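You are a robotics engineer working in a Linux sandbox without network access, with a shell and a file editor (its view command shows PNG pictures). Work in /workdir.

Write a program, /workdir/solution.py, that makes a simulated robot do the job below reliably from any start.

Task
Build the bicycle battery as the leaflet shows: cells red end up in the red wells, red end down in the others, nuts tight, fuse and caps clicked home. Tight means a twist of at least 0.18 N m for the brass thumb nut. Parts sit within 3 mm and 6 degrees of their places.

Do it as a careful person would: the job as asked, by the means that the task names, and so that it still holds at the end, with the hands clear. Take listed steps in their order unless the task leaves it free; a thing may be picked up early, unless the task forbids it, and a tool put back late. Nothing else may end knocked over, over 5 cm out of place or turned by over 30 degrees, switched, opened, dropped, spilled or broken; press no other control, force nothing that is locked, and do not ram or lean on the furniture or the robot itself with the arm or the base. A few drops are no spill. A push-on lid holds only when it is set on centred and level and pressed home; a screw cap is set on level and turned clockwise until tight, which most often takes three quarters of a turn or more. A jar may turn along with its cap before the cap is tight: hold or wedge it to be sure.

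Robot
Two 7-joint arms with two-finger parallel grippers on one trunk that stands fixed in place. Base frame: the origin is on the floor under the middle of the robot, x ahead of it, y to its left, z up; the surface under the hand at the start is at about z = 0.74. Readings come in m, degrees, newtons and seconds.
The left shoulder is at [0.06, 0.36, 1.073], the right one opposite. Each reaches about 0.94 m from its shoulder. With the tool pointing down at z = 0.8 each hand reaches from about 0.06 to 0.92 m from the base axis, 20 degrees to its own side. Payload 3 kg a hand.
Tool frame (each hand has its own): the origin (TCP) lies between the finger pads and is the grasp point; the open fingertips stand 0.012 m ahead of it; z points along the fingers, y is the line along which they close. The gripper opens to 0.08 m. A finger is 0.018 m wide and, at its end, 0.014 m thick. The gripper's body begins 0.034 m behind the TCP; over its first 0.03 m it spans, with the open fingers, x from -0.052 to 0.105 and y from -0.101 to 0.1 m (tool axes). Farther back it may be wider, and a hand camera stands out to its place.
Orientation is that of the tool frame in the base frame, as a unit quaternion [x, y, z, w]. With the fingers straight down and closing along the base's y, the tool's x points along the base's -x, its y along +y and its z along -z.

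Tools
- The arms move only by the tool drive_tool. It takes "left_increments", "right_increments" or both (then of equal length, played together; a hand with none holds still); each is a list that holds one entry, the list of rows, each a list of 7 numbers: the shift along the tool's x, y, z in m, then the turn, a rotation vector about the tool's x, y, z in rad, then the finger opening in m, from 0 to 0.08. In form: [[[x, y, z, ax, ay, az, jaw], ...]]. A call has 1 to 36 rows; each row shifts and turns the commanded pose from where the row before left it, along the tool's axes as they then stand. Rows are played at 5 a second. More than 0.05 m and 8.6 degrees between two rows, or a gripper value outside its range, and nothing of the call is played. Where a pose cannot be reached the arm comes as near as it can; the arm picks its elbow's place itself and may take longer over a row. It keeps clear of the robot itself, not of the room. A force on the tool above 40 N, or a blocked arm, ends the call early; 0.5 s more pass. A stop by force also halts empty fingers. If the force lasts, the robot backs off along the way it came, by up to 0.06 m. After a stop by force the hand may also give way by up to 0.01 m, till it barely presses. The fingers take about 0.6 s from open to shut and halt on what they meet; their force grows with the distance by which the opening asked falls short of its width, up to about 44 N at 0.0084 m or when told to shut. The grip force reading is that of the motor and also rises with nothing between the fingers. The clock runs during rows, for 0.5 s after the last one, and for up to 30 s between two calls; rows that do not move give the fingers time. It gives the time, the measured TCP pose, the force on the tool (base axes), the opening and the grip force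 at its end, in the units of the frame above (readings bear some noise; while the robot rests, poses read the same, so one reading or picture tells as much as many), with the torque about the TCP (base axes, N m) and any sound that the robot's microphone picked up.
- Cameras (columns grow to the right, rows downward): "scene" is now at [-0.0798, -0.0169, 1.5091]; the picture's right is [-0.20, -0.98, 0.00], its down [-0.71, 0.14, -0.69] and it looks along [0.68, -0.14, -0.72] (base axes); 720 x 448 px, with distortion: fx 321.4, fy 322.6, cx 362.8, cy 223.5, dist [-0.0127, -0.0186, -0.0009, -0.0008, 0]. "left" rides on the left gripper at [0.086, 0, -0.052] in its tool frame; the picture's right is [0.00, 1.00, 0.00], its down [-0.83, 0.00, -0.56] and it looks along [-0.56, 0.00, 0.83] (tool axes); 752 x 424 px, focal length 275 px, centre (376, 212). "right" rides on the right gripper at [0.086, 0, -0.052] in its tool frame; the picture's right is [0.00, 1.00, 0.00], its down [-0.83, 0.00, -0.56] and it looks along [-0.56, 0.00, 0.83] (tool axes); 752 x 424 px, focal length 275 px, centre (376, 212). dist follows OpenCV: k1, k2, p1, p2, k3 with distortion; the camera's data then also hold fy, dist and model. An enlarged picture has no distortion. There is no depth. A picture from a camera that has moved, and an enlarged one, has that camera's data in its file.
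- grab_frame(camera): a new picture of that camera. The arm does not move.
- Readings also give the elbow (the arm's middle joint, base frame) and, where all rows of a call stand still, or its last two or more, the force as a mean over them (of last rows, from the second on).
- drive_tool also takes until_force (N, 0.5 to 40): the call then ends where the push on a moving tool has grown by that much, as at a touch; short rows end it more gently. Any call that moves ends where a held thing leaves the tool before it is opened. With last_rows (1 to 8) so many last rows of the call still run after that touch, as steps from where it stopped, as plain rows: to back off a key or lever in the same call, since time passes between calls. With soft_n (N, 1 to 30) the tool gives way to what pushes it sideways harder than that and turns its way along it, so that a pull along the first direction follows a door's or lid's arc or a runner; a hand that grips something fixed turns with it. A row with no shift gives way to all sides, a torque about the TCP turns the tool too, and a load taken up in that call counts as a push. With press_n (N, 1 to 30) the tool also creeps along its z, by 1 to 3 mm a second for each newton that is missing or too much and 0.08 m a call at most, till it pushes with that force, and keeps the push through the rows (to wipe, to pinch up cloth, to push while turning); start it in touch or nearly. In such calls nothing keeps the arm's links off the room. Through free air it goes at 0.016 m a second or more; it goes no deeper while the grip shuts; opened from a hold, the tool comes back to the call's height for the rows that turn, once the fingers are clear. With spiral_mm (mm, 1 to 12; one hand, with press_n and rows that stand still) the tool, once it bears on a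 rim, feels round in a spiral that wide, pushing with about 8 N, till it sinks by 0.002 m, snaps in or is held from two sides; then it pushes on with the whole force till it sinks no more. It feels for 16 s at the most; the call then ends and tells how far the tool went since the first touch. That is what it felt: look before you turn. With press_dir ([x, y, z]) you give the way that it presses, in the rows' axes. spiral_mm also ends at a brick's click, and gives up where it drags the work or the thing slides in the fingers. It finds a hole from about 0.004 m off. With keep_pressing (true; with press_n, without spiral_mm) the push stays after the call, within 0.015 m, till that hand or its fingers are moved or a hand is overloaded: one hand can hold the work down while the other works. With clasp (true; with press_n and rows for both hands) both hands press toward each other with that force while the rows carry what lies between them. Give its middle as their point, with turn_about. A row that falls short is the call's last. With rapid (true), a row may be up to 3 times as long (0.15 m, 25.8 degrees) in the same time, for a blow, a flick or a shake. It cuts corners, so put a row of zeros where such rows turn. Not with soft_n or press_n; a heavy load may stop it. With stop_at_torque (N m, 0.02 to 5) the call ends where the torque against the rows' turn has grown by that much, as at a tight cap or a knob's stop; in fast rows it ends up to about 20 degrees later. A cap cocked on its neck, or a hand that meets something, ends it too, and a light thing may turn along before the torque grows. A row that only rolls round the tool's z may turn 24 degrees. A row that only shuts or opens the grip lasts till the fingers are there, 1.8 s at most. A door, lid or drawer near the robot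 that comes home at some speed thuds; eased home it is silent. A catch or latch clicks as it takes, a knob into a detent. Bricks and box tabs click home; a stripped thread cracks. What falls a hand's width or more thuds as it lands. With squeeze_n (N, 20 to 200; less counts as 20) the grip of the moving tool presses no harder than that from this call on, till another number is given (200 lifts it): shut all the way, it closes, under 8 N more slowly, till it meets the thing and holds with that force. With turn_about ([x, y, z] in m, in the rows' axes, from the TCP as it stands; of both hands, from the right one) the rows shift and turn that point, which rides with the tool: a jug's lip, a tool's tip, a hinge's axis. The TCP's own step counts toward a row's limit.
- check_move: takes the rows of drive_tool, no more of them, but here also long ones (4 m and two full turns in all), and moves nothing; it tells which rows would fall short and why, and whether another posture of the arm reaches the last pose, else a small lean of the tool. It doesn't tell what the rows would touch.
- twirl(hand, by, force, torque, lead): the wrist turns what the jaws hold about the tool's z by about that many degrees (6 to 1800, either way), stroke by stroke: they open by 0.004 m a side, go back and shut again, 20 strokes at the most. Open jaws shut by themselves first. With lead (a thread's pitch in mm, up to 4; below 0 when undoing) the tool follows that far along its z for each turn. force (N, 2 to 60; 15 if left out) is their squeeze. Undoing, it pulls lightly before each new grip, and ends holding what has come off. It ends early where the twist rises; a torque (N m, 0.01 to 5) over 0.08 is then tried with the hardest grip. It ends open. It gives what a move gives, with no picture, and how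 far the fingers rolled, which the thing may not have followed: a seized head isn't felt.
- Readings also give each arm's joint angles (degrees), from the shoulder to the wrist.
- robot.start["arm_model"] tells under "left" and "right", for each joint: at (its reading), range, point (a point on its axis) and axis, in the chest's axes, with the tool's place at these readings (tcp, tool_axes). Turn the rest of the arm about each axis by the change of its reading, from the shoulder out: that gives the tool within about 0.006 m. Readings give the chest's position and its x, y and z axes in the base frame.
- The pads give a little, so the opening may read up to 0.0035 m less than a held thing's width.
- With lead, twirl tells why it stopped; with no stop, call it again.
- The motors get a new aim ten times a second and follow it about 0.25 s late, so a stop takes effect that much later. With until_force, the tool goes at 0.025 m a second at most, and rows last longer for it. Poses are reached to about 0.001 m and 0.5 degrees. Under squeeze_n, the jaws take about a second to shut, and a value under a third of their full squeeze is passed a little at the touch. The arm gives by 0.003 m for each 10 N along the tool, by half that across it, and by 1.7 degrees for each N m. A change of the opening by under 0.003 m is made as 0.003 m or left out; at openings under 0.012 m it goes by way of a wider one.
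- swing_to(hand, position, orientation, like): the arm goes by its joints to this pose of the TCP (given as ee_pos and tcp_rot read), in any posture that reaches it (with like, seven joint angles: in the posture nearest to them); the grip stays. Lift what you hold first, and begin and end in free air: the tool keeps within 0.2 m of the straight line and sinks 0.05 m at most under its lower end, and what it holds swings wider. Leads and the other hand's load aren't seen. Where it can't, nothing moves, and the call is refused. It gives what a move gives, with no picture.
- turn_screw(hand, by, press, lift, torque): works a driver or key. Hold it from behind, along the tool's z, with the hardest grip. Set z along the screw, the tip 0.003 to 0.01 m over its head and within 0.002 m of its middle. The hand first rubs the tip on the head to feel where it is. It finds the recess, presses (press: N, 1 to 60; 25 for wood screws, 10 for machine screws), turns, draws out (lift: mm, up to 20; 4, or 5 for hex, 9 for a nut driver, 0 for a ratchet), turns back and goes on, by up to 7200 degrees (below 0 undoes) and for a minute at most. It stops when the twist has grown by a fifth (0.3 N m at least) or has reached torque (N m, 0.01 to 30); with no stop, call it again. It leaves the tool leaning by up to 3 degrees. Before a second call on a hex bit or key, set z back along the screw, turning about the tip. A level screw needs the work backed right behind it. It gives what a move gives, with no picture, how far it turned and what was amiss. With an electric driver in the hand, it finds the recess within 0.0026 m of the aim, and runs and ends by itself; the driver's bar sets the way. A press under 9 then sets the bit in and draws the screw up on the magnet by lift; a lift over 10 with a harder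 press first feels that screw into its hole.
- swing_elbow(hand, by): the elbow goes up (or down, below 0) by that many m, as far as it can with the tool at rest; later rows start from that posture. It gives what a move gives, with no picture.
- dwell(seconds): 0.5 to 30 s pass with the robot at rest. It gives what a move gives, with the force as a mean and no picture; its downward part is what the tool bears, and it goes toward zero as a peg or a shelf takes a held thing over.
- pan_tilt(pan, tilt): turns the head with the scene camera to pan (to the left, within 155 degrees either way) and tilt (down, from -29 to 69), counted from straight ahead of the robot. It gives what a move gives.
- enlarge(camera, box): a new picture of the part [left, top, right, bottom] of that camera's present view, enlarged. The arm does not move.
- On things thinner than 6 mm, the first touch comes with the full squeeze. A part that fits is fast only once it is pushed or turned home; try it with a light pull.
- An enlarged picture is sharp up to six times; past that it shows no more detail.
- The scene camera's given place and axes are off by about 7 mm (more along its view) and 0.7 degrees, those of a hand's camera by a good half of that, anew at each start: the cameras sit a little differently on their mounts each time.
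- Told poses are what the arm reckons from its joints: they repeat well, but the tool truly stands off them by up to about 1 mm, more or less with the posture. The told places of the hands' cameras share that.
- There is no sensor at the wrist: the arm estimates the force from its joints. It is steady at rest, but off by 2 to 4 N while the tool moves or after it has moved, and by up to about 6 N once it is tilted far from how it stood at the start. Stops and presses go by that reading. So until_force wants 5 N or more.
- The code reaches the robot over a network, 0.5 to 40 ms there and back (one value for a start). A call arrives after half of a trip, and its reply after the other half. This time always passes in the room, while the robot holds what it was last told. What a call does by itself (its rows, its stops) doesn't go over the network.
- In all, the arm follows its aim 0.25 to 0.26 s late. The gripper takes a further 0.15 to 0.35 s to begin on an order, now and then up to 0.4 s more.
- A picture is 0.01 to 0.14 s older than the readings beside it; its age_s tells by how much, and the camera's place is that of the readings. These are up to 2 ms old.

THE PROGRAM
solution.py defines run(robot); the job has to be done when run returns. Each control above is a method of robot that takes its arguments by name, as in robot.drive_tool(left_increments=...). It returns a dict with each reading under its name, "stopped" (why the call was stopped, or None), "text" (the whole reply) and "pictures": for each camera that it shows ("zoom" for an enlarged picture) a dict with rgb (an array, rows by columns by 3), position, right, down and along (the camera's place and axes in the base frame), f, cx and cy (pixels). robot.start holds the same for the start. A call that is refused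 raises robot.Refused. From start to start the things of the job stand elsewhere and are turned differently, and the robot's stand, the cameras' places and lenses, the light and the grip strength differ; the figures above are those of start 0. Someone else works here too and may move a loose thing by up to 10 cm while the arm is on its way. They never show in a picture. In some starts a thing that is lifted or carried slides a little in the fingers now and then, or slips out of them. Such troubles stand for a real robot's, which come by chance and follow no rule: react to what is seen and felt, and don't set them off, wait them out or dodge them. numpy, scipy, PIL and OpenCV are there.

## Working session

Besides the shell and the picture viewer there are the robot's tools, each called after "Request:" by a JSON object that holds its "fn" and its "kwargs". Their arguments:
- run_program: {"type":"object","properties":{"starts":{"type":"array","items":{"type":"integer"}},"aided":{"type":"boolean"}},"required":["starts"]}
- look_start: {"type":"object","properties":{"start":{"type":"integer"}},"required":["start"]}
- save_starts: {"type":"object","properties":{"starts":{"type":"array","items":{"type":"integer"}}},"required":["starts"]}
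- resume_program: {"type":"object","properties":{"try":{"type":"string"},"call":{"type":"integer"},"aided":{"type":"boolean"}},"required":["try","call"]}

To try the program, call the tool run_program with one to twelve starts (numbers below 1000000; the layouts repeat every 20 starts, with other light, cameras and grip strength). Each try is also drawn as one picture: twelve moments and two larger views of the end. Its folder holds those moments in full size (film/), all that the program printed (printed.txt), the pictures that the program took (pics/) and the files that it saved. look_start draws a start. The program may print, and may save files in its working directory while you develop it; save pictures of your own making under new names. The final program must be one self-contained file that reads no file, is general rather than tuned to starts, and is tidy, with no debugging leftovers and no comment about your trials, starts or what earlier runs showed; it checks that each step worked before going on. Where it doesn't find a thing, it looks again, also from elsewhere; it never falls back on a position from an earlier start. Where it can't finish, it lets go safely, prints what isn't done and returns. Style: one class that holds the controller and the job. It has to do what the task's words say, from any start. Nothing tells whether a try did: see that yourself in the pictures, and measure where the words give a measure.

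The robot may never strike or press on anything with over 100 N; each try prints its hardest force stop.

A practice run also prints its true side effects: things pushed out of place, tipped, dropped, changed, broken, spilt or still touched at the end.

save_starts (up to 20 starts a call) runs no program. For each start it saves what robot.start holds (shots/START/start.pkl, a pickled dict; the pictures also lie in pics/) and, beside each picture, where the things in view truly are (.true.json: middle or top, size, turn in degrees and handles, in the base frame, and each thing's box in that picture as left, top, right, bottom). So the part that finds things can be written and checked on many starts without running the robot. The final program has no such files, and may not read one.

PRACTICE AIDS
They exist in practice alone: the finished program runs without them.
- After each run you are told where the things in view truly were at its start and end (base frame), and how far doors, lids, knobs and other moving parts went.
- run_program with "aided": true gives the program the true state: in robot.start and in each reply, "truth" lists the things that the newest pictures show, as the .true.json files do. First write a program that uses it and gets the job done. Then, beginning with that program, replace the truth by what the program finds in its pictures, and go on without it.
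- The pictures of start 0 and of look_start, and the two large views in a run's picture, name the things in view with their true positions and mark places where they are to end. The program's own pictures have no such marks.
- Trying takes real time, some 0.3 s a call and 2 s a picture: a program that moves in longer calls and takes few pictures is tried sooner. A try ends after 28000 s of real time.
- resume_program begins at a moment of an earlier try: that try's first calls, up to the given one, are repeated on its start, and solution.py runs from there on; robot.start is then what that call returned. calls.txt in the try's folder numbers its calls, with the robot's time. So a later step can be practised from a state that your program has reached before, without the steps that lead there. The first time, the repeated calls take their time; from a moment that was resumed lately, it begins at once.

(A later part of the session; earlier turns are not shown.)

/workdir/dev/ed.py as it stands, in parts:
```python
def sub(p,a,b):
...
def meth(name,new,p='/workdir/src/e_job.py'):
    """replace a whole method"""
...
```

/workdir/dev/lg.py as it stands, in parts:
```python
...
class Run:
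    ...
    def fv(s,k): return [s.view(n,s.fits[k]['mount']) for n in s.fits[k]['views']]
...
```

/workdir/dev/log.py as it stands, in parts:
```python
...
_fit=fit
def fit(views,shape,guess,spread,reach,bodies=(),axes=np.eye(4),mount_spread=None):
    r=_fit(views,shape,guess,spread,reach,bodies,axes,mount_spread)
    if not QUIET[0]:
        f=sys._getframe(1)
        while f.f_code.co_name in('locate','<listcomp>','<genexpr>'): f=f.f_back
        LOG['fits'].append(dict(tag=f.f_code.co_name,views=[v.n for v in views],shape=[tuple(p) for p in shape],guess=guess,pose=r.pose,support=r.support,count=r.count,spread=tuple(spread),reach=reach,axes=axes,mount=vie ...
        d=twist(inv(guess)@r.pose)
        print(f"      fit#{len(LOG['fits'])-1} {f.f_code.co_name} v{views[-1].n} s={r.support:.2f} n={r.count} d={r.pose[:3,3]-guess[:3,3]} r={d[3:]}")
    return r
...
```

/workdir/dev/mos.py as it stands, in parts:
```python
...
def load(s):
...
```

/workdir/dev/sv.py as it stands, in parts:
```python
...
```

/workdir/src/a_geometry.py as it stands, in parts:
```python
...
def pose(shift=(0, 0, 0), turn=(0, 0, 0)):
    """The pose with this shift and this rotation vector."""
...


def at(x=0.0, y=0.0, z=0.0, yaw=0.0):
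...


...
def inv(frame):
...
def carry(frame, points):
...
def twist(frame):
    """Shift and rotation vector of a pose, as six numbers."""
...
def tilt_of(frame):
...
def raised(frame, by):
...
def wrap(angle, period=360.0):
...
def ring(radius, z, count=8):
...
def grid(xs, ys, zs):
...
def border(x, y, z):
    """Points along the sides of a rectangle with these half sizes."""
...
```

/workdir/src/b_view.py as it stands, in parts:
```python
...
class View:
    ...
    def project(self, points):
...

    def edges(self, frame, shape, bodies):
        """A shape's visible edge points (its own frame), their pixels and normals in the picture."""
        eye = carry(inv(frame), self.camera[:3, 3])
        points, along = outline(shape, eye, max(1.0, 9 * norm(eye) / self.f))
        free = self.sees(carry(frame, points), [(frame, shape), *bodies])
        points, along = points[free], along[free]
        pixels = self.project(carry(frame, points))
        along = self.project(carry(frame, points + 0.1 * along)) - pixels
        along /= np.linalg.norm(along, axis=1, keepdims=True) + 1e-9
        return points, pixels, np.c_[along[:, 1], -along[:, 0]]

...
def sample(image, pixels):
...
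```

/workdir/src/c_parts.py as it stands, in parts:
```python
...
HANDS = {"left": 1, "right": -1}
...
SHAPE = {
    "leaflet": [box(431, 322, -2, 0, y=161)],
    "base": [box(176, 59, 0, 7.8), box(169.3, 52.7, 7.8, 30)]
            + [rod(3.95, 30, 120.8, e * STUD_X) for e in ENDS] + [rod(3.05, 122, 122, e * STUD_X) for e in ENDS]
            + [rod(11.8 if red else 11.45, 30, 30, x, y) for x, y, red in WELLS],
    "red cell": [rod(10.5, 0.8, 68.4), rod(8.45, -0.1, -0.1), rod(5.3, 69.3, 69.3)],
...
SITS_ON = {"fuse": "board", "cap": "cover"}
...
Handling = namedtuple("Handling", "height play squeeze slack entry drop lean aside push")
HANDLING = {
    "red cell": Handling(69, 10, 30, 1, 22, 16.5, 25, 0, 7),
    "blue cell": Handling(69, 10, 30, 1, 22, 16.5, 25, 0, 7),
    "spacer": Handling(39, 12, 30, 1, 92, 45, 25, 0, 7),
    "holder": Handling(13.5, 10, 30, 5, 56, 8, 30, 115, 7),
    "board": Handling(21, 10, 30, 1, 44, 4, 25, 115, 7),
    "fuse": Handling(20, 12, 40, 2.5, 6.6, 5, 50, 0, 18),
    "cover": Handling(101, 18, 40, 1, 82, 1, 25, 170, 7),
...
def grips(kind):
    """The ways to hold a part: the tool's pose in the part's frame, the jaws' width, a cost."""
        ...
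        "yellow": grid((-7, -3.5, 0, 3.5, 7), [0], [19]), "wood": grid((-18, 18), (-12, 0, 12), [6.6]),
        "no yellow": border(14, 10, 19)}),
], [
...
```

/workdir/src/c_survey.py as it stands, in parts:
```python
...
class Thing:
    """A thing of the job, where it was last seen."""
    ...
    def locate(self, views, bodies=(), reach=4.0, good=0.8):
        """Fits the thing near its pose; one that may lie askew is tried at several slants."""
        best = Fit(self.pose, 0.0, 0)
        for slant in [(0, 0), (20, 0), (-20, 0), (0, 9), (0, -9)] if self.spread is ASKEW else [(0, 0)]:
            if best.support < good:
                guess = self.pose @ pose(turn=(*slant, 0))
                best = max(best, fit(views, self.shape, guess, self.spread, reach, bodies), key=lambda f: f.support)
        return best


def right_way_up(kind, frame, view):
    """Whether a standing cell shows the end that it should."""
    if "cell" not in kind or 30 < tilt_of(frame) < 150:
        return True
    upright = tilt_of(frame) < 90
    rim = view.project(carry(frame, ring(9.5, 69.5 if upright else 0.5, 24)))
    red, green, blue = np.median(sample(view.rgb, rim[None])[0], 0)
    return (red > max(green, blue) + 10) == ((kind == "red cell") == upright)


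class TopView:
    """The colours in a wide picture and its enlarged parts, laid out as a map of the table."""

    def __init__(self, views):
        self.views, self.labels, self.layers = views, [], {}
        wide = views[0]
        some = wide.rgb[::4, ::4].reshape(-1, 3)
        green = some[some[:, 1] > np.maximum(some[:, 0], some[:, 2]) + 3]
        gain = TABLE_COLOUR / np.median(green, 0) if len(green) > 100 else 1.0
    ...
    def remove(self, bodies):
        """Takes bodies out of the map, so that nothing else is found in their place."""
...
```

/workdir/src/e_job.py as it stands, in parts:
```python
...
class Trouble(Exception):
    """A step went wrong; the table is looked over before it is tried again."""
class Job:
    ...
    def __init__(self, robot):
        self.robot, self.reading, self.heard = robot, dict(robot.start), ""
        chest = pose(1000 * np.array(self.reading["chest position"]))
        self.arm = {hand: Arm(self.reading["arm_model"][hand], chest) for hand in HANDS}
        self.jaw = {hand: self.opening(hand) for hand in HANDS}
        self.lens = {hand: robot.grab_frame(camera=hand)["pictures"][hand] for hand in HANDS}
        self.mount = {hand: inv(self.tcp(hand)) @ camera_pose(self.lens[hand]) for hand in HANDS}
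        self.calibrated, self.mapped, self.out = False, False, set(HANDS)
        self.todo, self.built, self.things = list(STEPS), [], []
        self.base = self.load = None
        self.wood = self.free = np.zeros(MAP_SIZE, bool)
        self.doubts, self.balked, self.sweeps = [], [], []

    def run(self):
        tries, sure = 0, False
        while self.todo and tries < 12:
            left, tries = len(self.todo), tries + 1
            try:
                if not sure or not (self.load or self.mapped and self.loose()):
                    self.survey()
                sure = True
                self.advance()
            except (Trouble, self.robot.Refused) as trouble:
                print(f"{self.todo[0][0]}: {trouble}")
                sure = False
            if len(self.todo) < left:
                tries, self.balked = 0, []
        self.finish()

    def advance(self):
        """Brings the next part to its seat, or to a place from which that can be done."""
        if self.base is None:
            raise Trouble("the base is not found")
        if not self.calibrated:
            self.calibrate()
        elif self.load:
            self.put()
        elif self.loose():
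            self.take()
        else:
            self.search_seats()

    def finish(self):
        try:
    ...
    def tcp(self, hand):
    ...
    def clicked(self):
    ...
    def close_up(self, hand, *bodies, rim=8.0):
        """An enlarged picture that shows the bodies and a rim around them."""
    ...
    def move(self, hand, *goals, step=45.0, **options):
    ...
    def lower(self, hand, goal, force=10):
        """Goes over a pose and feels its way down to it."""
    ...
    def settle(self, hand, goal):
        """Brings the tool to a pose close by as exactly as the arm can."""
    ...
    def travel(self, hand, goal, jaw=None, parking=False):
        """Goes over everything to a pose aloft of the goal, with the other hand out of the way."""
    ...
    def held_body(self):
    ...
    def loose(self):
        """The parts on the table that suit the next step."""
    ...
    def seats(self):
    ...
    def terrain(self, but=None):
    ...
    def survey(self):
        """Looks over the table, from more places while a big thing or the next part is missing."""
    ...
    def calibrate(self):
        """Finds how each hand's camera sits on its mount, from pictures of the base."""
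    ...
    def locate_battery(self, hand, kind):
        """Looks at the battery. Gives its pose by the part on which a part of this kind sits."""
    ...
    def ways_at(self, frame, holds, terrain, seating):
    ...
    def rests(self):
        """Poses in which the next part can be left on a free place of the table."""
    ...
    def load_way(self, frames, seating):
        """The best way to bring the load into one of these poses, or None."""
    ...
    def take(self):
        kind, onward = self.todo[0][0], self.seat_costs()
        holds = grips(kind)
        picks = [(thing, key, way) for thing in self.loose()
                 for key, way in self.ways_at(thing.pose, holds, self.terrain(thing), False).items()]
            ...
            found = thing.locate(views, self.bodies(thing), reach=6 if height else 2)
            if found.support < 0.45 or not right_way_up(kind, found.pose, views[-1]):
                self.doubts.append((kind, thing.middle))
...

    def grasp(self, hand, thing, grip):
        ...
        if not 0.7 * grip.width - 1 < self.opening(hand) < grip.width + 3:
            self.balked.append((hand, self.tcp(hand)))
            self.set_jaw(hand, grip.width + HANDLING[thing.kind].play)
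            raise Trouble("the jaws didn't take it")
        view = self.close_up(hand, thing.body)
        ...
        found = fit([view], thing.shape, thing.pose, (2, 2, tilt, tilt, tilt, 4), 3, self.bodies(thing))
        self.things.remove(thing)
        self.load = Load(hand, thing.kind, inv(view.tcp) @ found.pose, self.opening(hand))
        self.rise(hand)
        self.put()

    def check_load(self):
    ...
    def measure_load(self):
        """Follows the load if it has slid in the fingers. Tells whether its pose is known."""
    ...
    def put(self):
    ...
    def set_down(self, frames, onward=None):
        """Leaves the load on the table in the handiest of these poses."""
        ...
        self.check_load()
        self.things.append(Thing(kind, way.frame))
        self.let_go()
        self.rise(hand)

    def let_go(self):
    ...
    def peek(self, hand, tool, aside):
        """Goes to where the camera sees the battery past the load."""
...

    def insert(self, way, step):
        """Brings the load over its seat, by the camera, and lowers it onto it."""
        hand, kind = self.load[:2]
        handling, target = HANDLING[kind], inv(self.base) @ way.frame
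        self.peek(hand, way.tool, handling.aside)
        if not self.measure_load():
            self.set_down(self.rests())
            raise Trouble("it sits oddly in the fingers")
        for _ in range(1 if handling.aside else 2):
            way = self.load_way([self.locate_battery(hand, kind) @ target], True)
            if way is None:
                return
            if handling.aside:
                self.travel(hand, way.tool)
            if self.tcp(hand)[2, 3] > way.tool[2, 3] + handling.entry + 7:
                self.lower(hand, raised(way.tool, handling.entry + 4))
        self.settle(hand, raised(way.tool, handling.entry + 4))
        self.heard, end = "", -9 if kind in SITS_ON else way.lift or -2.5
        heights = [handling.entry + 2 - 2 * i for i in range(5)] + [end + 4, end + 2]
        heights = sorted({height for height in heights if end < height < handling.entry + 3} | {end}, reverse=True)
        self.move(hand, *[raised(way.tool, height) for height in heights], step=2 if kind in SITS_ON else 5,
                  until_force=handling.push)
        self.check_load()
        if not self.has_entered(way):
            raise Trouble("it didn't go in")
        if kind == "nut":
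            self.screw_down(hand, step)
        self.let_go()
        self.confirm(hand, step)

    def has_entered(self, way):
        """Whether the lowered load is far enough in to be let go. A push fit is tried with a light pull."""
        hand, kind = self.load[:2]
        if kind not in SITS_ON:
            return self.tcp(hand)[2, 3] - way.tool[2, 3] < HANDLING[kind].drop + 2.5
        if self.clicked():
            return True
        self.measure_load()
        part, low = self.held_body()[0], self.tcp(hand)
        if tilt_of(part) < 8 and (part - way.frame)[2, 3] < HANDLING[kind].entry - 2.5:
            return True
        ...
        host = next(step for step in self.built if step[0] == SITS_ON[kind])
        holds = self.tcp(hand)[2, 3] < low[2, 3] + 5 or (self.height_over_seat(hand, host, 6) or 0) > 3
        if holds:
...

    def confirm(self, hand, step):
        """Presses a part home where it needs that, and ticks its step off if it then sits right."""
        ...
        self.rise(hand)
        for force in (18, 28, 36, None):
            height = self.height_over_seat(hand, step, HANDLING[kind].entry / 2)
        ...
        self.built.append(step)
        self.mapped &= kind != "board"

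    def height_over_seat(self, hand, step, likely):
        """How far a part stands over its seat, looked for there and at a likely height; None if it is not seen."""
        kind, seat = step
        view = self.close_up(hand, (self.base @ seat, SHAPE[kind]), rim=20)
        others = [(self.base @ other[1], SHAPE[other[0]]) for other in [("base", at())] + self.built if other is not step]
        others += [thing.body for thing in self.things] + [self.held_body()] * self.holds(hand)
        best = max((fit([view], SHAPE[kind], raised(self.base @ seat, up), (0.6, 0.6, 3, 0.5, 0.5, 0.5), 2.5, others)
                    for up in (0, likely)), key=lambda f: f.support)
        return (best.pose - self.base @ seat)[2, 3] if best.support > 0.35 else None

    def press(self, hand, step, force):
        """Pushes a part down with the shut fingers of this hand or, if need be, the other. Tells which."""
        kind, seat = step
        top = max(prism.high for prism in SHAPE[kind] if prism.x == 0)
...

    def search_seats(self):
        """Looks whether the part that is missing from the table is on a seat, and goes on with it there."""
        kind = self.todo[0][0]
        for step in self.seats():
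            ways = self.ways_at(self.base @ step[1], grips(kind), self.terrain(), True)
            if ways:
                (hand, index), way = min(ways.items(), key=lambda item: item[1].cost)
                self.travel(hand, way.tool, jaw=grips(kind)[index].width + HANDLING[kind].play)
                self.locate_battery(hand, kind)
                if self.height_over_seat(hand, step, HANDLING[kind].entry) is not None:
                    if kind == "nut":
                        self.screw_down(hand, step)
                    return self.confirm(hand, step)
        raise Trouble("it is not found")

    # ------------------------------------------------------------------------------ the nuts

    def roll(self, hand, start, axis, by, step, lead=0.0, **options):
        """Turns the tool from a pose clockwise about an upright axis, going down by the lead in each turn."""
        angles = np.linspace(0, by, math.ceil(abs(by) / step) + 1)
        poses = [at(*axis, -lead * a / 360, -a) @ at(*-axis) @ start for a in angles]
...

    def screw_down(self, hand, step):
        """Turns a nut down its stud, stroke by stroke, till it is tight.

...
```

```bash
cd /workdir; cat > /tmp/e.py <<'EOF'
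exec(open('/workdir/dev/ed.py').read())
s=open(S).read(); a=s.index('def right_way_up'); b=s.index('class TopView')
s=s[:a]+'''def has_its_colour(kind, frame, view):
    """Whether a fuse is yellower than wood, and a standing cell shows the end that it should."""
    if kind == "fuse":
        hue, saturation, _ = view.colour(carry(frame, grid(range(-6, 7, 3), [0], (12, 15, 17))))
        return hue + 20 * saturation > 50
    if "cell" in kind and not 30 < tilt_of(frame) < 150:
        upright = tilt_of(frame) < 90
        hue, saturation, _ = view.colour(carry(frame, ring(9.5, 69.5 if upright else 0.5, 24)))
        return (abs(wrap(hue)) < 35 and saturation > 0.12) == ((kind == "red cell") == upright)
    return True


'''+s[b:]; open(S,'w').write(s)
sub(V,'''    def edges(self''','''    def colour(self, points):
        """The hue, saturation and brightness that the picture shows at these points."""
        rgb = np.median(sample(self.rgb, self.project(points)[None]), 1, keepdims=True)
        return cv2.cvtColor(rgb / 255, cv2.COLOR_RGB2HSV)[0, 0]

    def edges(self''')
sub(J,'not right_way_up(','not has_its_colour(')
sub(P,'''        "no yellow": border(14, 10, 19)}),''','''        "no yellow": border(14, 10, 19), "no wood": ring(40, 6.6, 12), "no wood orange": ring(55, 6.6, 12)}),''')
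sub(J,'''            self.balked.append((hand, self.tcp(hand)))
            self.set_jaw''','''            self.balked.append((hand, self.tcp(hand)))
            self.doubts.append((thing.kind, thing.middle))
            self.set_jaw''')
meth('run','''
    def run(self):
        tries, sure = 0, False
        while self.todo and tries < 20:
            left, tries = len(self.todo), tries + 1
            try:
                if not sure or not (self.load or self.mapped and self.loose()):
                    self.survey()
                sure = True
                self.advance()
            except (Trouble, self.robot.Refused) as trouble:
                print(f"{self.todo[0][0]}: {trouble}")
                sure = False
            if len(self.todo) < left:
                tries, self.balked = 0, []
        self.finish()
''')
meth('advance','''
    def advance(self):
        """Brings the next part to its seat, or to a place from which that can be done."""
        if not self.calibrated:
            self.calibrate()
        elif self.load:
            self.put()
        elif (self.astray or not self.loose()) and self.search_seats():
            return
        elif self.loose():
            self.take()
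        else:
            raise Trouble("it is not found")
''')
sub(J,'self.calibrated, self.mapped, self.out = False, False, set(HANDS)','self.calibrated, self.mapped, self.astray, self.out = False, False, False, set(HANDS)')
sub(J,'''        self.things.remove(thing)
''','''        self.things.remove(thing)
        self.astray = True
''')
sub(J,'''        self.things.append(Thing(kind, way.frame))
''','''        self.things.append(Thing(kind, way.frame))
        self.astray = False
''')
meth('search_seats','''
    def search_seats(self):
        """Looks whether a part that went astray is on a seat, and goes on with it there. Tells if so."""
        kind = self.todo[0][0]
        for step in self.seats():
            ways = self.ways_at(self.base @ step[1], grips(kind), self.terrain(), True)
            if ways:
                (hand, index), way = min(ways.items(), key=lambda item: item[1].cost)
                self.travel(hand, way.tool, jaw=grips(kind)[index].width + HANDLING[kind].play)
                self.locate_battery(hand, kind)
                if self.height_over_seat(hand, step, HANDLING[kind].entry) is not None:
                    if kind == "nut":
                        self.screw_down(hand, step)
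                    self.confirm(hand, step)
                    return True
        self.astray = False
        return False

    # ------------------------------------------------------------------------------- the nuts
''')
s=open(J).read()
import re
s=s.replace('''    # ------------------------------------------------------------------------------ the nuts

''','')
open(J,'w').write(s)
meth('insert','''
    def insert(self, way, step):
        """Brings the load over its seat, by the camera, and lowers it onto it."""
        hand, kind = self.load[:2]
        handling, target = HANDLING[kind], inv(self.base) @ way.frame
        self.peek(hand, way.tool, handling.aside)
        if not self.measure_load():
            self.set_down(self.rests())
            raise Trouble("it sits oddly in the fingers")
        for _ in range(1 if handling.aside else 2):
            way = self.load_way([self.locate_battery(hand, kind) @ target], True)
            if way is None:
                return
            if handling.aside:
                self.travel(hand, way.tool)
            if self.tcp(hand)[2, 3] > way.tool[2, 3] + handling.entry + 7:
                self.lower(hand, raised(way.tool, handling.entry + 4))
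        self.heard = ""
        if not self.push_in(way):
            raise Trouble("it didn't go in")
        if kind == "nut":
            self.screw_down(hand, step)
        self.let_go()
        self.confirm(hand, step)

    def push_in(self, way):
        """Lowers the load onto its seat, centring it anew if it catches. Tells whether it may be let go."""
        hand, kind = self.load[:2]
        handling, tight = HANDLING[kind], kind in SITS_ON
        top, end = handling.entry + 3, -9 if tight else way.lift or -2.5
        for _ in range(3):
            self.settle(hand, raised(way.tool, top))
            heights = {height for height in [*np.arange(top - 2, top - 11, -2), end + 4, end + 2] if end < height < top}
            self.move(hand, *[raised(way.tool, height) for height in sorted(heights | {end}, reverse=True)],
                      step=2 if tight else 5, until_force=handling.push)
            self.check_load()
            if tight and not self.clicked():
                self.measure_load()
            part = self.held_body()[0]
            if self.clicked() or (part - way.frame)[2, 3] < handling.drop + 2.5 and tilt_of(part) < 8:
                return True
            top = self.tcp(hand)[2, 3] - way.tool[2, 3] + 1
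        return tight and self.sticks()

    def sticks(self):
        """Tries with a light pull whether the load's seat has a hold on it, and if so puts it back."""
        hand, kind = self.load[:2]
        low = self.tcp(hand)
        self.move(hand, raised(low, 7), step=1.5, until_force=7)
        host = next(step for step in self.built if step[0] == SITS_ON[kind])
        holds = self.tcp(hand)[2, 3] < low[2, 3] + 5 or (self.height_over_seat(hand, host, 6) or 0) > 3
        if holds:
            self.move(hand, low, step=1.5, until_force=12)
        return holds
''')
meth('has_entered','')
sub(P,'"fuse": Handling(20, 12, 40, 2.5, 6.6, 5, 50, 0, 18)','"fuse": Handling(20, 12, 40, 2.5, 6.6, 5, 50, 0, 18)')
sub(J,'''            if self.clicked() or (part - way.frame)[2, 3] < handling.drop + 2.5 and tilt_of(part) < 8:''','''            if self.clicked() or (part - way.frame)[2, 3] < (3.5 if tight else handling.drop + 2.5) and tilt_of(part) < 8:''')
sub(J,'for force in (18, 28, 36, None):','for force in (24, 30, 36, None):')
sub(J,'''        self.mapped &= kind != "board"''','''        self.mapped &= kind != "board"
        self.astray = False''')
meth('height_over_seat','''
    def height_over_seat(self, hand, step, likely):
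        """How far a part stands over its seat, looked for there and at a likely height; None if it is not seen."""
        kind, seat = step[0], self.base @ step[1]
        view = self.close_up(hand, (seat, SHAPE[kind]), rim=20)
        others = [(self.base @ other[1], SHAPE[other[0]]) for other in [("base", at()), *self.built] if other is not step]
        others += [thing.body for thing in self.things] + [self.held_body()] * self.holds(hand)
        tries = [(raised(seat, up), (0.6, 0.6, 3, 0.5, 0.5, 0.5)) for up in (0, likely)]
        if kind == "fuse":
            tries += [(seat @ pose((-tip / 12, 0, 4), (0, tip, 0)), (2, 2, 2, 5, 5, 5)) for tip in (-24, -12, 12, 24)]
        best = max((fit([view], SHAPE[kind], *one, 2.5, others) for one in tries), key=lambda f: f.support)
        return (best.pose - seat)[2, 3] if best.support > 0.55 and has_its_colour(kind, best.pose, view) else None
''')
EOF
python3 /tmp/e.py; ./mk; cat > /tmp/c.py <<'EOF'
import sys; sys.argv=['x']
exec(open('/workdir/dev/lg.py').read())
for run in ('016','017','021_start61','021_start62'):
    R=Run(run); out=[]
    for k,f in enumerate(R.fits):
        if f['tag']=='height_over_seat' and abs(f['shape'][0].half_x-9.45)<.01 and k in(166,172,13,21,176):
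            v=R.fv(k)[-1]; seat=f['guess']
            tries=[(seat @ pose((-tip / 12, 0, 4), (0, tip, 0)), (2, 2, 2, 5, 5, 5)) for tip in (-24, -12, 12, 24)]
            print(run,k,'%.2f'%f['support'])
            for t in tries:
                r=fit([v],f['shape'],*t,2.5,f['bodies']); print('   %.2f'%r.support,twist(inv(seat)@r.pose),has_its_colour('fuse',r.pose,v))
        if f['tag'] in('height_over_seat','take') and abs(f['shape'][0].half_x-10.5)<.01 and f['support']>.72:
            v=R.fv(k)[-1]; kind='red cell' if f['shape'][0].low<1 else 'blue cell'
            h,s,val=v.colour(carry(f['pose'],ring(9.5,69.5,24))); out.append(f"{kind[0]}{f['tag'][0]}{h:.0f}/{s*100:.0f}{'' if has_its_colour(kind,f['pose'],v) else 'XXX'}")
    print(' '.join(out))
EOF
python3 /tmp/c.py
```

```text
rt3/88 rt3/92 rh3/89 rt3/87 rt3/86 rh2/73 rt3/71 rt1/77 rh2/86 rt1/56 rh3/87 rt3/76 rh2/53 bt196/68 bt199/70 bh196/70 bt193/68 bt201/71 bh197/68 bt192/68 bt199/74 bh196/72 bt192/65 bt198/68 bh196/66 bt195/68 bt199/77 bh196/68
017 13 0.76
   0.28 [  1.48  -0.15   4.19   2.24 -20.08  -2.08] True
   0.77 [ 0.9   0.95  2.44  1.74 -0.6  -1.19] True
   0.80 [ 0.82  1.04  2.35  1.54 -0.3  -0.72] True
   0.25 [-3.28 -0.06  4.45  0.07 19.57  0.35] True
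017 21 0.93
   0.36 [  3.06   0.15   4.11   2.16 -20.5   -3.9 ] True
   0.77 [ 0.37 -0.39  1.6  -4.25 -1.08 -1.47] True
   0.78 [-0.05 -0.23  1.4  -4.3   0.41  0.02] True
   0.36 [-3.07  0.19  4.12  3.52 20.28  5.67] True

021_start61 166 0.33
   0.28 [  1.03  -0.6    2.83  -1.08 -18.9   -0.15] True
   0.23 [  1.09   1.13   3.62   4.98 -12.58   0.48] True
   0.94 [-1.2   0.65  3.78 -3.52 25.69 -1.12] True
   0.94 [-1.22  0.63  3.79 -3.55 25.82 -1.  ] True
rt1/96 rt1/97 rh2/93 rt3/94 rt2/93 rh2/94 rt2/98 rt1/97 rh3/93 rt2/93 rt2/93 rh3/91 rt2/97 rt1/96 rh3/94 bt202/76 bt202/79 bh200/70 bt201/75 bt200/75 bh201/70 bt202/73 bt202/77 bh199/70 bt201/74 bt201/81 bh200/72 bt201/76 bt203/82 bh201/70
021_start62 172 0.39
   0.89 [  0.94   2.61   4.59   3.77 -24.78   3.98] True
   0.34 [ 0.72 -0.93  4.58  1.79 -7.7   1.41] True
   0.29 [-0.55 -1.16  3.35 -1.79 12.45 -4.76] True
   0.23 [-0.97 -0.59  3.69 -1.14 20.74  2.  ] True
021_start62 176 0.78
   0.32 [  2.34  -0.     3.56   2.27 -21.81  -2.36] True
   0.77 [-0.58  0.05  1.2   1.1  -1.6  -1.14] True
   0.77 [-1.19 -0.12  1.13 -0.37  0.37  1.52] True
   0.29 [-4.17  0.03  4.74  4.39 21.8  -1.02] True
rt4/88 rt4/94 rh4/88 rt4/85 rt3/90 rh4/85 rt3/87 rt4/90 rh3/87 rt4/86 rt4/91 rh3/89 rt3/88 rt4/90 rh4/89 bt191/62 bt196/72 bh192/66 bt191/66 bt195/75 bh193/67 bt192/67 bt195/73 bh192/67 bt190/65 bt194/72 bh192/67 bt190/63 bt195/73 bh192/68
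```

```bash
cd /workdir; cat > /tmp/e.py <<'EOF'
exec(open('/workdir/dev/ed.py').read())
meth('height_over_seat','''
    def height_over_seat(self, hand, step, likely):
        """How far a part stands over its seat, looked for there and at a likely height; None if it is not seen."""
        kind, seat = step[0], self.base @ step[1]
        view = self.close_up(hand, (seat, SHAPE[kind]), rim=20)
        rest = [other for other in [("base", at()), *self.built] if other is not step]
        others = [(self.base @ place, SHAPE[name]) for name, place in rest]
        others += [thing.body for thing in self.things] + [self.held_body()] * self.holds(hand)
        best = best_of(fit([view], SHAPE[kind], raised(seat, up), (0.6, 0.6, 3, 0.5, 0.5, 0.5), 2.5, others)
                       for up in (0, likely))
        if kind == "fuse" and best.support < 0.65:
            tipped = [seat @ pose((-tip / 12, 0, 4), (0, tip, 0)) for tip in (-24, -12, 12, 24)]
            best = best_of([best] + [fit([view], SHAPE[kind], one, (2, 2, 2, 5, 5, 5), 2.5, others) for one in tipped])
        return (best.pose - seat)[2, 3] if best.support > 0.55 and has_its_colour(kind, best.pose, view) else None
''')
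sub(V,'''def fit(views''','''def best_of(fits):
    return max(fits, key=lambda one: one.support)


def fit(views''')
sub(S,'best = max(best, fit(views, self.shape, guess, self.spread, reach, bodies), key=lambda f: f.support)','best = best_of([best, fit(views, self.shape, guess, self.spread, reach, bodies)])')
EOF
python3 /tmp/e.py; cat > dev/part.py <<'EOF'

class Stop(Exception): pass
def EXPERIMENT(j):
    first=[x for x in j.todo if x[0] in('spacer','holder','board','fuse','cover')]
    j.todo=first+[x for x in j.todo if not any(x is y for y in first)]
    adv=j.advance
    def advance():
        if j.todo[0][0]=='red cell': raise Stop
        adv()
    j.advance=advance
    try: j.run()
    except Stop: print('PART DONE')
EOF
./mk dev/log.py dev/part.py
```

```text
(no output)
```

Request:
{"fn": "run_program", "kwargs": {"starts": [64,65,67,69], "aided": true}}

```text
start 64: the program ran to its end; ended at 352 s after 202 calls; force stops 0; side effects: none; picture: runs/022_start64/film.png
truly, at the start (base frame, m): battery base middle [0.637, -0.082, 0.801], turned -135.0 degrees; lithium cell middle [0.621, 0.172, 0.78], turned -86.0 degrees; lithium cell middle [0.612, 0.31, 0.78], turned -86.0 degrees; lithium cell middle [0.668, 0.221, 0.78], turned -86.0 degrees; lithium cell middle [0.615, 0.264, 0.78], turned -86.0 degrees; lithium cell middle [0.671, 0.176, 0.78], turned -86.0 degrees; lithium cell middle [0.661, 0.313, 0.78], turned -86.0 degrees; lithium cell middle [0.618, 0.218, 0.78], turned -86.0 degrees; lithium cell middle [0.674, 0.13, 0.78], turned -86.0 degrees; lithium cell middle [0.665, 0.267, 0.78], turned -86.0 degrees; lithium cell middle [0.624, 0.126, 0.78], turned -86.0 degrees; cell holder middle [0.449, -0.385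, 0.751], turned -94.0 degrees; contact board middle [0.584, -0.346, 0.765], turned -92.0 degrees; battery cover middle [0.823, -0.313, 0.797], turned 4.0 degrees; spacer tube middle [0.699, 0.067, 0.758], turned 92.0 degrees; spacer tube middle [0.549, 0.163, 0.758], turned -39.0 degrees
truly, at the end (base frame, m): battery base middle [0.638, -0.082, 0.801], turned -135.0 degrees; lithium cell middle [0.621, 0.172, 0.78], turned -86.0 degrees; lithium cell middle [0.612, 0.31, 0.78], turned -86.0 degrees; lithium cell middle [0.668, 0.221, 0.78], turned -86.0 degrees; lithium cell middle [0.615, 0.264, 0.78], turned -86.0 degrees; lithium cell middle [0.671, 0.176, 0.78], turned -86.0 degrees; lithium cell middle [0.661, 0.313, 0.78], turned -86.0 degrees; lithium cell middle [0.618, 0.218, 0.78], turned -86.0 degrees; lithium cell middle [0.674, 0.13, 0.78], turned -86.0 degrees; lithium cell middle [0.665, 0.267, 0.78], turned -86.0 degrees; lithium cell middle [0.624, 0.126, 0.78], turned -86.0 degrees; cell holder middle [0.637, -0.082, 0.812], turned -134.0 degrees; contact board middle [0.638, -0.082, 0.826], turned -134.0 degrees; battery cover middle [0.638, -0.082, 0.805], turned 46.0 degrees; blade fuse middle [0.638, -0.083, 0.837], turned 46.0 degrees; brass thumb nut middle [0.478, 0.181, 0.746], turned -59.0 degrees
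False {'until_force': 24} z=858.9 err=[ 1.69 -1.03 14.5 ] rot=[-0.43 -0.44 -0.2 ] F=[-0.7, 0.8, 0.9] T=[0.01, -0.08, 0.16] jaw=0.0/20N stopped in row 29 (left hand): the force on the tool changed by as much as was asked; the 
      fit#66 best_of v68 s=0.80 n=85 d=[ 0.03 -0.19  0.2 ] r=[ 0.39  0.04 -0.02]
      fit#67 best_of v68 s=0.79 n=85 d=[-0.01 -0.15 -3.02] r=[ 0.4   0.04 -0.02]
[309s c179] DONE fuse 5 base [638.79 -81.36] -134.5
[317s c182]    swing right [2.5, -47.2, -26.8, 136.1, -19.3, 87.9, 14.1] -> [-36.7, -40.7, 0.0, 137.0, 0.1, 83.7, -6.9]
      fit#68 take v69 s=0.93 n=242 d=[ 1.29 -0.18  0.41] r=[-0.01 -0.01  0.27]
      play c185 lower right ok=True {'until_force': 10} z=866.1 err=[-0.12 -0.48  0.  ] rot=[-0.01 -0.08 -0.27] F=[0.4, 0.4, 2.3] T=[0.11, 0.07, 0.15] jaw=77.9/0N None
      fit#69 take v70 s=0.91 n=474 d=[ 0.08 -0.21 -0.07] r=[-0.01 -0.03  0.03]
      play c187 lower right ok=True {'until_force': 7} z=840.9 err=[-0.25 -0.36 -0.11] rot=[-0.02 -0.06 -0.24] F=[0.1, -0.7, 3.0] T=[0.16, 0.08, 0.08] jaw=77.9/0N None
[325s c187] GRASP cover right at [ 823.21 -313.38  793.55] tilt 0 slant 0 grip [-45.   0. 101.] q [-10.  48.  18.  84. -17.  51.   9.]
      play c188 grasp right ok=True {'squeeze_n': 40} z=841.0 err=[-0.1  0.1  0.1] rot=[ 0.   -0.11  0.  ] F=[0.1, -0.5, 3.0] T=[0.13, 0.09, 0.08] jaw=59.7/26N None
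      fit#70 grasp v71 s=0.91 n=134 d=[ 0.11 -0.12  0.08] r=[ 0.03 -0.09  0.16]
[330s c190] INSERT cover [0. 0.] cost 0.4 lift 0.0 slant 0 held [-45.31  -0.14   0.05]
      fit#71 measure_load v72 s=0.92 n=131 d=[ 0.02 -0.01 -0.  ] r=[ 0.01  0.   -0.01]
      fit#72 locate_battery v73 s=0.90 n=601 d=[-0.96 -0.6  -0.04] r=[ 0.   -0.02  0.02]
      fit#73 locate_battery v73 s=0.86 n=272 d=[-0.09 -0.08 -0.06] r=[ 0.   -0.   -0.03]
[337s c195]    swing right [0.2, 5.9, 41.4, 118.3, -4.6, 57.4, -1.5] -> [39.9, 4.5, 0.9, 118.3, -0.3, 57.3, -4.5]
      play c197 lower right ok=True {'until_force': 10} z=934.7 err=[-0.1   0.39 -0.28] rot=[-0.17  0.14 -0.05] F=[0.4, 0.4, 0.6] T=[0.04, 0.19, 0.08] jaw=59.7/26N None
      play c199 push_in right ok=True {'until_force': 7} z=849.0 err=[ 0.5  -0.01  2.52] rot=[-0.04 -0.18 -0.05] F=[-0.5, -0.2, 6.5] T=[0.05, 0.19, -0.01] jaw=59.7/26N None
      fit#74 best_of v74 s=0.92 n=226 d=[-0.02  0.19 -0.21] r=[-0.05 -0.02  0.12]
      fit#75 best_of v74 s=0.28 n=155 d=[0.14 0.23 0.28] r=[-0.11  0.    0.07]
[352s c202] DONE cover 6 base [637.83 -81.95] -134.5
PART DONE
[352s c202] END real 443s cpu 44s

start 65: the program ran to its end; ended at 364 s after 227 calls; force stops 0; side effects: none; picture: runs/022_start65/film.png
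truly, at the start (base frame, m): 
truly, at the end (base frame, m): 
r=[-0.03  0.01 -0.06]
      fit#73 locate_battery v82 s=0.92 n=311 d=[-0.13  0.04  0.01] r=[-0.   -0.01  0.  ]
      >> ['heard: snap']
      play c207 press right ok=False {'until_force': 30} z=859.3 err=[ 2.28  1.3  14.9 ] rot=[ 0.5  -0.31  0.23] F=[0.3, 2.9, 3.1] T=[-0.3, -0.05, 0.0] jaw=0.0/31N stopped in row 29 (right hand): the force on the tool changed by as much as was asked; the
      fit#74 best_of v83 s=0.98 n=85 d=[1.45 0.79 0.27] r=[-0.2  -0.14  0.17]
      fit#75 best_of v83 s=0.76 n=85 d=[ 1.47  0.4  -2.35] r=[ 0.24 -0.21  0.03]
[332s c209] DONE fuse 5 base [666.28 -95.23] -175.7
      fit#76 take v84 s=0.94 n=198 d=[0.03 0.84 0.1 ] r=[ 0.   -0.03 -0.03]
      play c212 lower right ok=True {'until_force': 10} z=865.9 err=[0.45 0.15 0.04] rot=[-0.05 -0.31 -0.06] F=[0.7, 2.8, 1.7] T=[-0.25, 0.07, -0.08] jaw=78.0/0N None
      fit#77 take v85 s=0.89 n=402 d=[-0.12  0.21  0.01] r=[-0.01  0.03  0.01]
      play c214 lower right ok=True {'until_force': 7} z=840.8 err=[ 0.05  0.08 -0.08] rot=[-0.21  0.04 -0.05] F=[2.4, 2.3, 2.2] T=[-0.2, 0.23, -0.09] jaw=78.0/0N None
[342s c214] GRASP cover right at [ 739.99 -341.48  793.38] tilt 0 slant 0 grip [  0.   0. 101.] q [ 27.  44. -30.  95.  28.  48.  54.]
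      play c215 grasp right ok=True {'squeeze_n': 40} z=840.8 err=[-0.1 -0.1  0. ] rot=[-0.  0. -0.] F=[1.9, 2.1, 2.4] T=[-0.23, 0.19, -0.11] jaw=59.5/40N None
      fit#78 grasp v86 s=0.85 n=162 d=[-0.13  0.04  0.18] r=[-0.04 -0.06  0.  ]
[346s c217] INSERT cover [0. 0.] cost 0.3 lift 0.0 slant 0 held [ 0.18  0.03 -0.25]
      fit#79 measure_load v87 s=0.82 n=162 d=[ 0.01 -0.    0.  ] r=[-0.03 -0.02  0.01]
      fit#80 locate_battery v88 s=0.83 n=431 d=[0.11 0.05 0.3 ] r=[-0.   -0.03  0.06]
      fit#81 locate_battery v88 s=0.96 n=114 d=[-0.25 -0.2   0.02] r=[ 0.   -0.02  0.01]
      play c222 lower right ok=True {'until_force': 10} z=934.5 err=[ 0.06  0.25 -0.24] rot=[-0.08  0.32  0.17] F=[3.0, 0.5, -0.4] T=[0.1, 0.28, 0.0] jaw=59.5/40N None
      play c224 push_in right ok=False {'until_force': 7} z=848.8 err=[-0.34  0.35  2.56] rot=[-0.06 -0.13 -0.29] F=[1.0, 1.0, 0.9] T=[-0.09, 0.14, 0.14] jaw=59.5/40N stopped in row 23 (right hand): the force on the tool changed by as much as was asked; the
      fit#82 best_of v89 s=0.90 n=222 d=[-0.82 -0.05  0.15] r=[ 0.09 -0.24  0.22]
      fit#83 best_of v89 s=0.36 n=184 d=[-0.76  0.19  0.52] r=[ 0.38 -0.33  0.2 ]
[364s c227] DONE cover 6 base [666.39 -95.18] -175.6
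PART DONE
[364s c227] END real 492s cpu 46s

start 67: the program ran to its end; ended at 1135 s after 614 calls; force stops 0; side effects: none; picture: runs/022_start67/film.png
truly, at the start (base frame, m): battery base middle [0.536, -0.008, 0.801], turned -173.0 degrees; lithium cell middle [0.462, 0.162, 0.78], turned -90.0 degrees; lithium cell middle [0.461, 0.3, 0.78], turned -90.0 degrees; lithium cell middle [0.512, 0.209, 0.78], turned -90.0 degrees; lithium cell middle [0.461, 0.254, 0.78], turned -90.0 degrees; lithium cell middle [0.512, 0.163, 0.78], turned -90.0 degrees; lithium cell middle [0.511, 0.301, 0.78], turned -90.0 degrees; lithium cell middle [0.462, 0.208, 0.78], turned -90.0 degrees; lithium cell middle [0.512, 0.117, 0.78], turned -90.0 degrees; lithium cell middle [0.511, 0.255, 0.78], turned -90.0 degrees; lithium cell middle [0.462, 0.116, 0.78], turned -90.0 degrees; cell holder middle [0.346, -0.287, 0.763], turned 63.0 degrees; contact board middle [0.44, -0.416, 0.754], turned 66.0 degrees; battery cover middle [0.565, -0.208, 0.797], turned -89.0 degrees; spacer tube middle [0.349, 0.183, 0.758], turned -26.0 degrees; spacer tube middle [0.632, 0.276, 0.758], turned 62.0 degrees
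truly, at the end (base frame, m): battery base middle [0.536, -0.008, 0.801], turned -173.0 degrees; lithium cell middle [0.462, 0.162, 0.78], turned -90.0 degrees; lithium cell middle [0.461, 0.3, 0.78], turned -90.0 degrees; lithium cell middle [0.512, 0.209, 0.78], turned -90.0 degrees; lithium cell middle [0.461, 0.254, 0.78], turned -90.0 degrees; lithium cell middle [0.512, 0.163, 0.78], turned -90.0 degrees; lithium cell middle [0.511, 0.301, 0.78], turned -90.0 degrees; lithium cell middle [0.462, 0.208, 0.78], turned -90.0 degrees; lithium cell middle [0.512, 0.117, 0.78], turned -90.0 degrees; lithium cell middle [0.511, 0.255, 0.78], turned -90.0 degrees; lithium cell middle [0.462, 0.116, 0.78], turned -90.0 degrees; cell holder middle [0.346, -0.287, 0.763], turned 63.0 degrees; contact board middle [0.44, -0.416, 0.754], turned 66.0 degrees; battery cover middle [0.565, -0.208, 0.797], turned -89.0 degrees; spacer tube middle [0.349, 0.183, 0.758], turned -26.0 degrees; spacer tube middle [0.463, -0.018, 0.788], turned 9.0 degrees
2) cap96(395,-15) cap93(283,-164) nut86(392,160) fus86(306,-45) nut84(289,100) spa44(448,-6)
spacer: no hand can take it
[1018s c555] identify 9s missing {'spacer': 1} base (array([534.86,  -7.55]), -173.1)
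      lea79(746,4) boa90(441,-413) cov83(563,-205) hol79(345,-287) red98(512,163) red96(461,163) red93(461,209) red87(510,208) blu83(512,117) red81(511,255) blu79(461,117) blu65(461,255) blu59(511,302) blu49(460,302) cap93(394,-15) cap90(283,-164) nut88(392,160) fus87(301,-45) nut85(289,100)
[1034s c564]    swing left [-0.2, -46.3, -25.0, 136.1, -17.8, 87.5, 12.8] -> [-36.8, -40.7, 0.2, 136.8, 0.1, 84.0, -6.6]
[1037s c570] identify 18s missing {'spacer': 1} base (array([530.98,  -8.08]), -171.9)
      lea79(746,4) boa90(441,-413) cov83(563,-205) hol79(345,-287) red98(512,163) red96(461,163) red93(461,209) red87(510,208) blu83(512,117) red81(511,255) blu79(461,117) blu73(461,255) blu63(460,301) blu59(511,302) cap93(394,-15) cap90(283,-164) nut88(392,160) fus87(301,-45) nut85(289,100)
[1059s c578]    swing left [-5.9, -2.1, 38.2, 99.5, 8.8, 115.3, 13.2] -> [15.7, -1.7, 17.1, 99.5, 8.3, 115.2, 13.8]
[1065s c585] identify 26s missing {} base (array([535.05,  -7.52]), -172.9)
      lea79(746,4) boa91(441,-410) hol85(347,-285) cov83(563,-205) red98(512,163) red96(461,163) red93(461,209) red87(510,208) blu83(512,117) blu82(462,117) red81(511,255) blu73(461,255) blu63(460,301) blu59(511,302) fus96(303,-44) nut96(393,160) cap95(285,-163) cap93(394,-15) nut92(290,100) spa44(345,589)
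spacer: no hand can take it
[1103s c599] identify 9s missing {} base (array([530.42,  -3.87]), -171.9)
      lea79(745,5) cov88(563,-205) boa88(441,-412) hol82(345,-287) red97(461,163) red94(512,209) red89(512,163) red89(461,209) blu79(461,117) red77(511,255) blu76(512,117) blu59(460,255) blu56(460,302) blu43(510,302) cap96(282,-165) cap93(394,-15) fus91(301,-45) nut85(392,160) nut82(281,101) spa42(695,576)
spacer: no hand can take it
[1124s c613] identify 9s missing {} base (array([534.59,  -7.17]), -173.1)
      lea80(746,4) boa89(441,-413) cov85(563,-205) hol81(344,-288) red97(461,163) red96(511,209) red88(512,164) red82(511,255) blu81(461,117) red81(461,209) blu80(511,117) blu66(460,256) blu55(460,302) blu51(511,302) cap93(283,-165) cap93(394,-16) fus89(301,-46) nut86(384,163) nut85(289,100) spa44(691,590)
spacer: no hand can take it
Not done: 1 x spacer, 1 x holder, 1 x board, 1 x fuse, 1 x cover, 5 x red cell, 5 x blue cell, 2 x nut, 2 x cap
[1135s c614] END real 1469s cpu 651s

start 69: the program ran to its end; ended at 662 s after 422 calls; force stops 0; side effects: none; picture: runs/022_start69/film.png
truly, at the start (base frame, m): battery base middle [0.634, -0.063, 0.801], turned 87.0 degrees; lithium cell middle [0.522, 0.281, 0.78], turned -100.0 degrees; lithium cell middle [0.546, 0.417, 0.78], turned -100.0 degrees; lithium cell middle [0.579, 0.318, 0.78], turned -100.0 degrees; lithium cell middle [0.538, 0.372, 0.78], turned -100.0 degrees; lithium cell middle [0.571, 0.273, 0.78], turned -100.0 degrees; lithium cell middle [0.595, 0.409, 0.78], turned -100.0 degrees; lithium cell middle [0.53, 0.327, 0.78], turned -100.0 degrees; lithium cell middle [0.563, 0.227, 0.78], turned -100.0 degrees; lithium cell middle [0.587, 0.363, 0.78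], turned -100.0 degrees; lithium cell middle [0.514, 0.236, 0.78], turned -100.0 degrees; cell holder middle [0.42, 0.023, 0.758], turned 89.0 degrees; contact board middle [0.549, -0.319, 0.758], turned 84.0 degrees; battery cover middle [0.738, -0.253, 0.797], turned -8.0 degrees; spacer tube middle [0.54, 0.028, 0.758], turned -81.0 degrees; spacer tube middle [0.538, 0.113, 0.758], turned -135.0 degrees
truly, at the end (base frame, m): battery base middle [0.634, -0.063, 0.801], turned 88.0 degrees; lithium cell middle [0.522, 0.281, 0.78], turned -100.0 degrees; lithium cell middle [0.546, 0.417, 0.78], turned -100.0 degrees; lithium cell middle [0.579, 0.318, 0.78], turned -100.0 degrees; lithium cell middle [0.538, 0.372, 0.78], turned -100.0 degrees; lithium cell middle [0.571, 0.273, 0.78], turned -100.0 degrees; lithium cell middle [0.595, 0.409, 0.78], turned -100.0 degrees; lithium cell middle [0.53, 0.327, 0.78], turned -100.0 degrees; lithium cell middle [0.563, 0.227, 0.78], turned -100.0 degrees; lithium cell middle [0.587, 0.363, 0.78], turned -100.0 degrees; lithium cell middle [0.514, 0.236, 0.78], turned -100.0 degrees; cell holder middle [0.633, -0.063, 0.812], turned 88.0 degrees; contact board middle [0.642, -0.195, 0.752], turned 38.0 degrees; battery cover middle [0.74, -0.255, 0.797], turned -7.0 degrees; spacer tube middle [0.638, 0.011, 0.788], turned -129.0 degrees; spacer tube middle [0.631, -0.137, 0.788], turned 163.0 degrees
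[551s c345]    swing right [-0.8, -46.1, -24.8, 136.2, -17.4, 87.0, 12.3] -> [-36.9, -40.6, 0.2, 136.9, 0.2, 83.6, -6.7]
[554s c351] identify 7s missing {} base (array([634.05, -63.4 ]), 87.4)
      lea68(854,76) boa93(641,-195) cov74(740,-256) red88(522,282) blu80(596,410) red80(571,273) red76(579,318) red74(587,363) blu73(513,236) red72(530,327) blu71(547,418) blu71(563,227) blu65(540,372) nut99(504,158) cap98(432,-93) cap94(359,13) nut89(366,203) fus70(348,-198)
board: no hand can take it
[574s c365] identify 7s missing {} base (array([633.33, -63.46]), 87.6)
      lea68(855,76) boa93(642,-196) cov71(741,-257) red92(522,281) blu82(563,227) red80(571,272) blu80(598,408) red78(530,326) red78(587,363) red76(579,318) blu75(514,235) blu71(549,417) blu64(538,372) cap97(433,-94) nut93(504,158) cap92(360,12) nut83(369,202) fus76(349,-200)
board: no hand can take it
[593s c379] identify 7s missing {} base (array([633.26, -63.56]), 87.5)
      lea67(855,76) boa93(641,-197) cov74(741,-257) red88(522,281) blu80(595,407) blu80(563,226) blu79(514,235) red77(580,317) red76(530,326) red75(588,362) red73(572,272) blu71(546,415) blu68(538,371) nut99(505,158) cap95(432,-95) nut93(367,202) cap92(359,10) fus75(349,-199)
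board: no hand can take it
[613s c393] identify 7s missing {} base (array([632.86, -63.01]), 87.4)
      lea55(859,83) boa93(641,-197) cov69(739,-256) red84(572,273) red84(522,282) blu81(514,236) blu80(596,406) blu80(563,227) red77(588,364) red76(531,327) red76(580,318) blu72(546,418) blu64(539,372) nut99(505,159) cap95(432,-95) cap94(359,11) nut83(368,200) fus74(348,-199)
board: no hand can take it
[632s c407] identify 7s missing {} base (array([633.66, -63.79]), 87.4)
      lea68(856,76) boa93(641,-196) cov74(740,-257) red89(522,281) blu82(563,227) blu82(514,235) red78(579,318) blu77(596,409) red76(572,272) red75(587,363) red74(530,327) blu71(547,418) blu71(538,372) nut97(505,158) cap94(359,12) cap92(432,-94) nut83(368,203) fus77(349,-200)
board: no hand can take it
[652s c421] identify 7s missing {} base (array([633.08, -63.48]), 87.4)
      lea67(856,76) boa93(641,-197) cov73(740,-257) red85(572,273) red83(523,281) blu75(514,236) blu75(564,227) red74(531,327) red74(580,318) red74(588,363) blu72(596,407) blu69(547,416) blu63(539,370) cap98(432,-95) nut95(505,158) cap93(358,13) nut87(367,203) fus73(348,-199)
board: no hand can take it
Not done: 1 x board, 1 x fuse, 1 x cover, 5 x red cell, 5 x blue cell, 2 x nut, 2 x cap
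[662s c422] END real 814s cpu 200s
```

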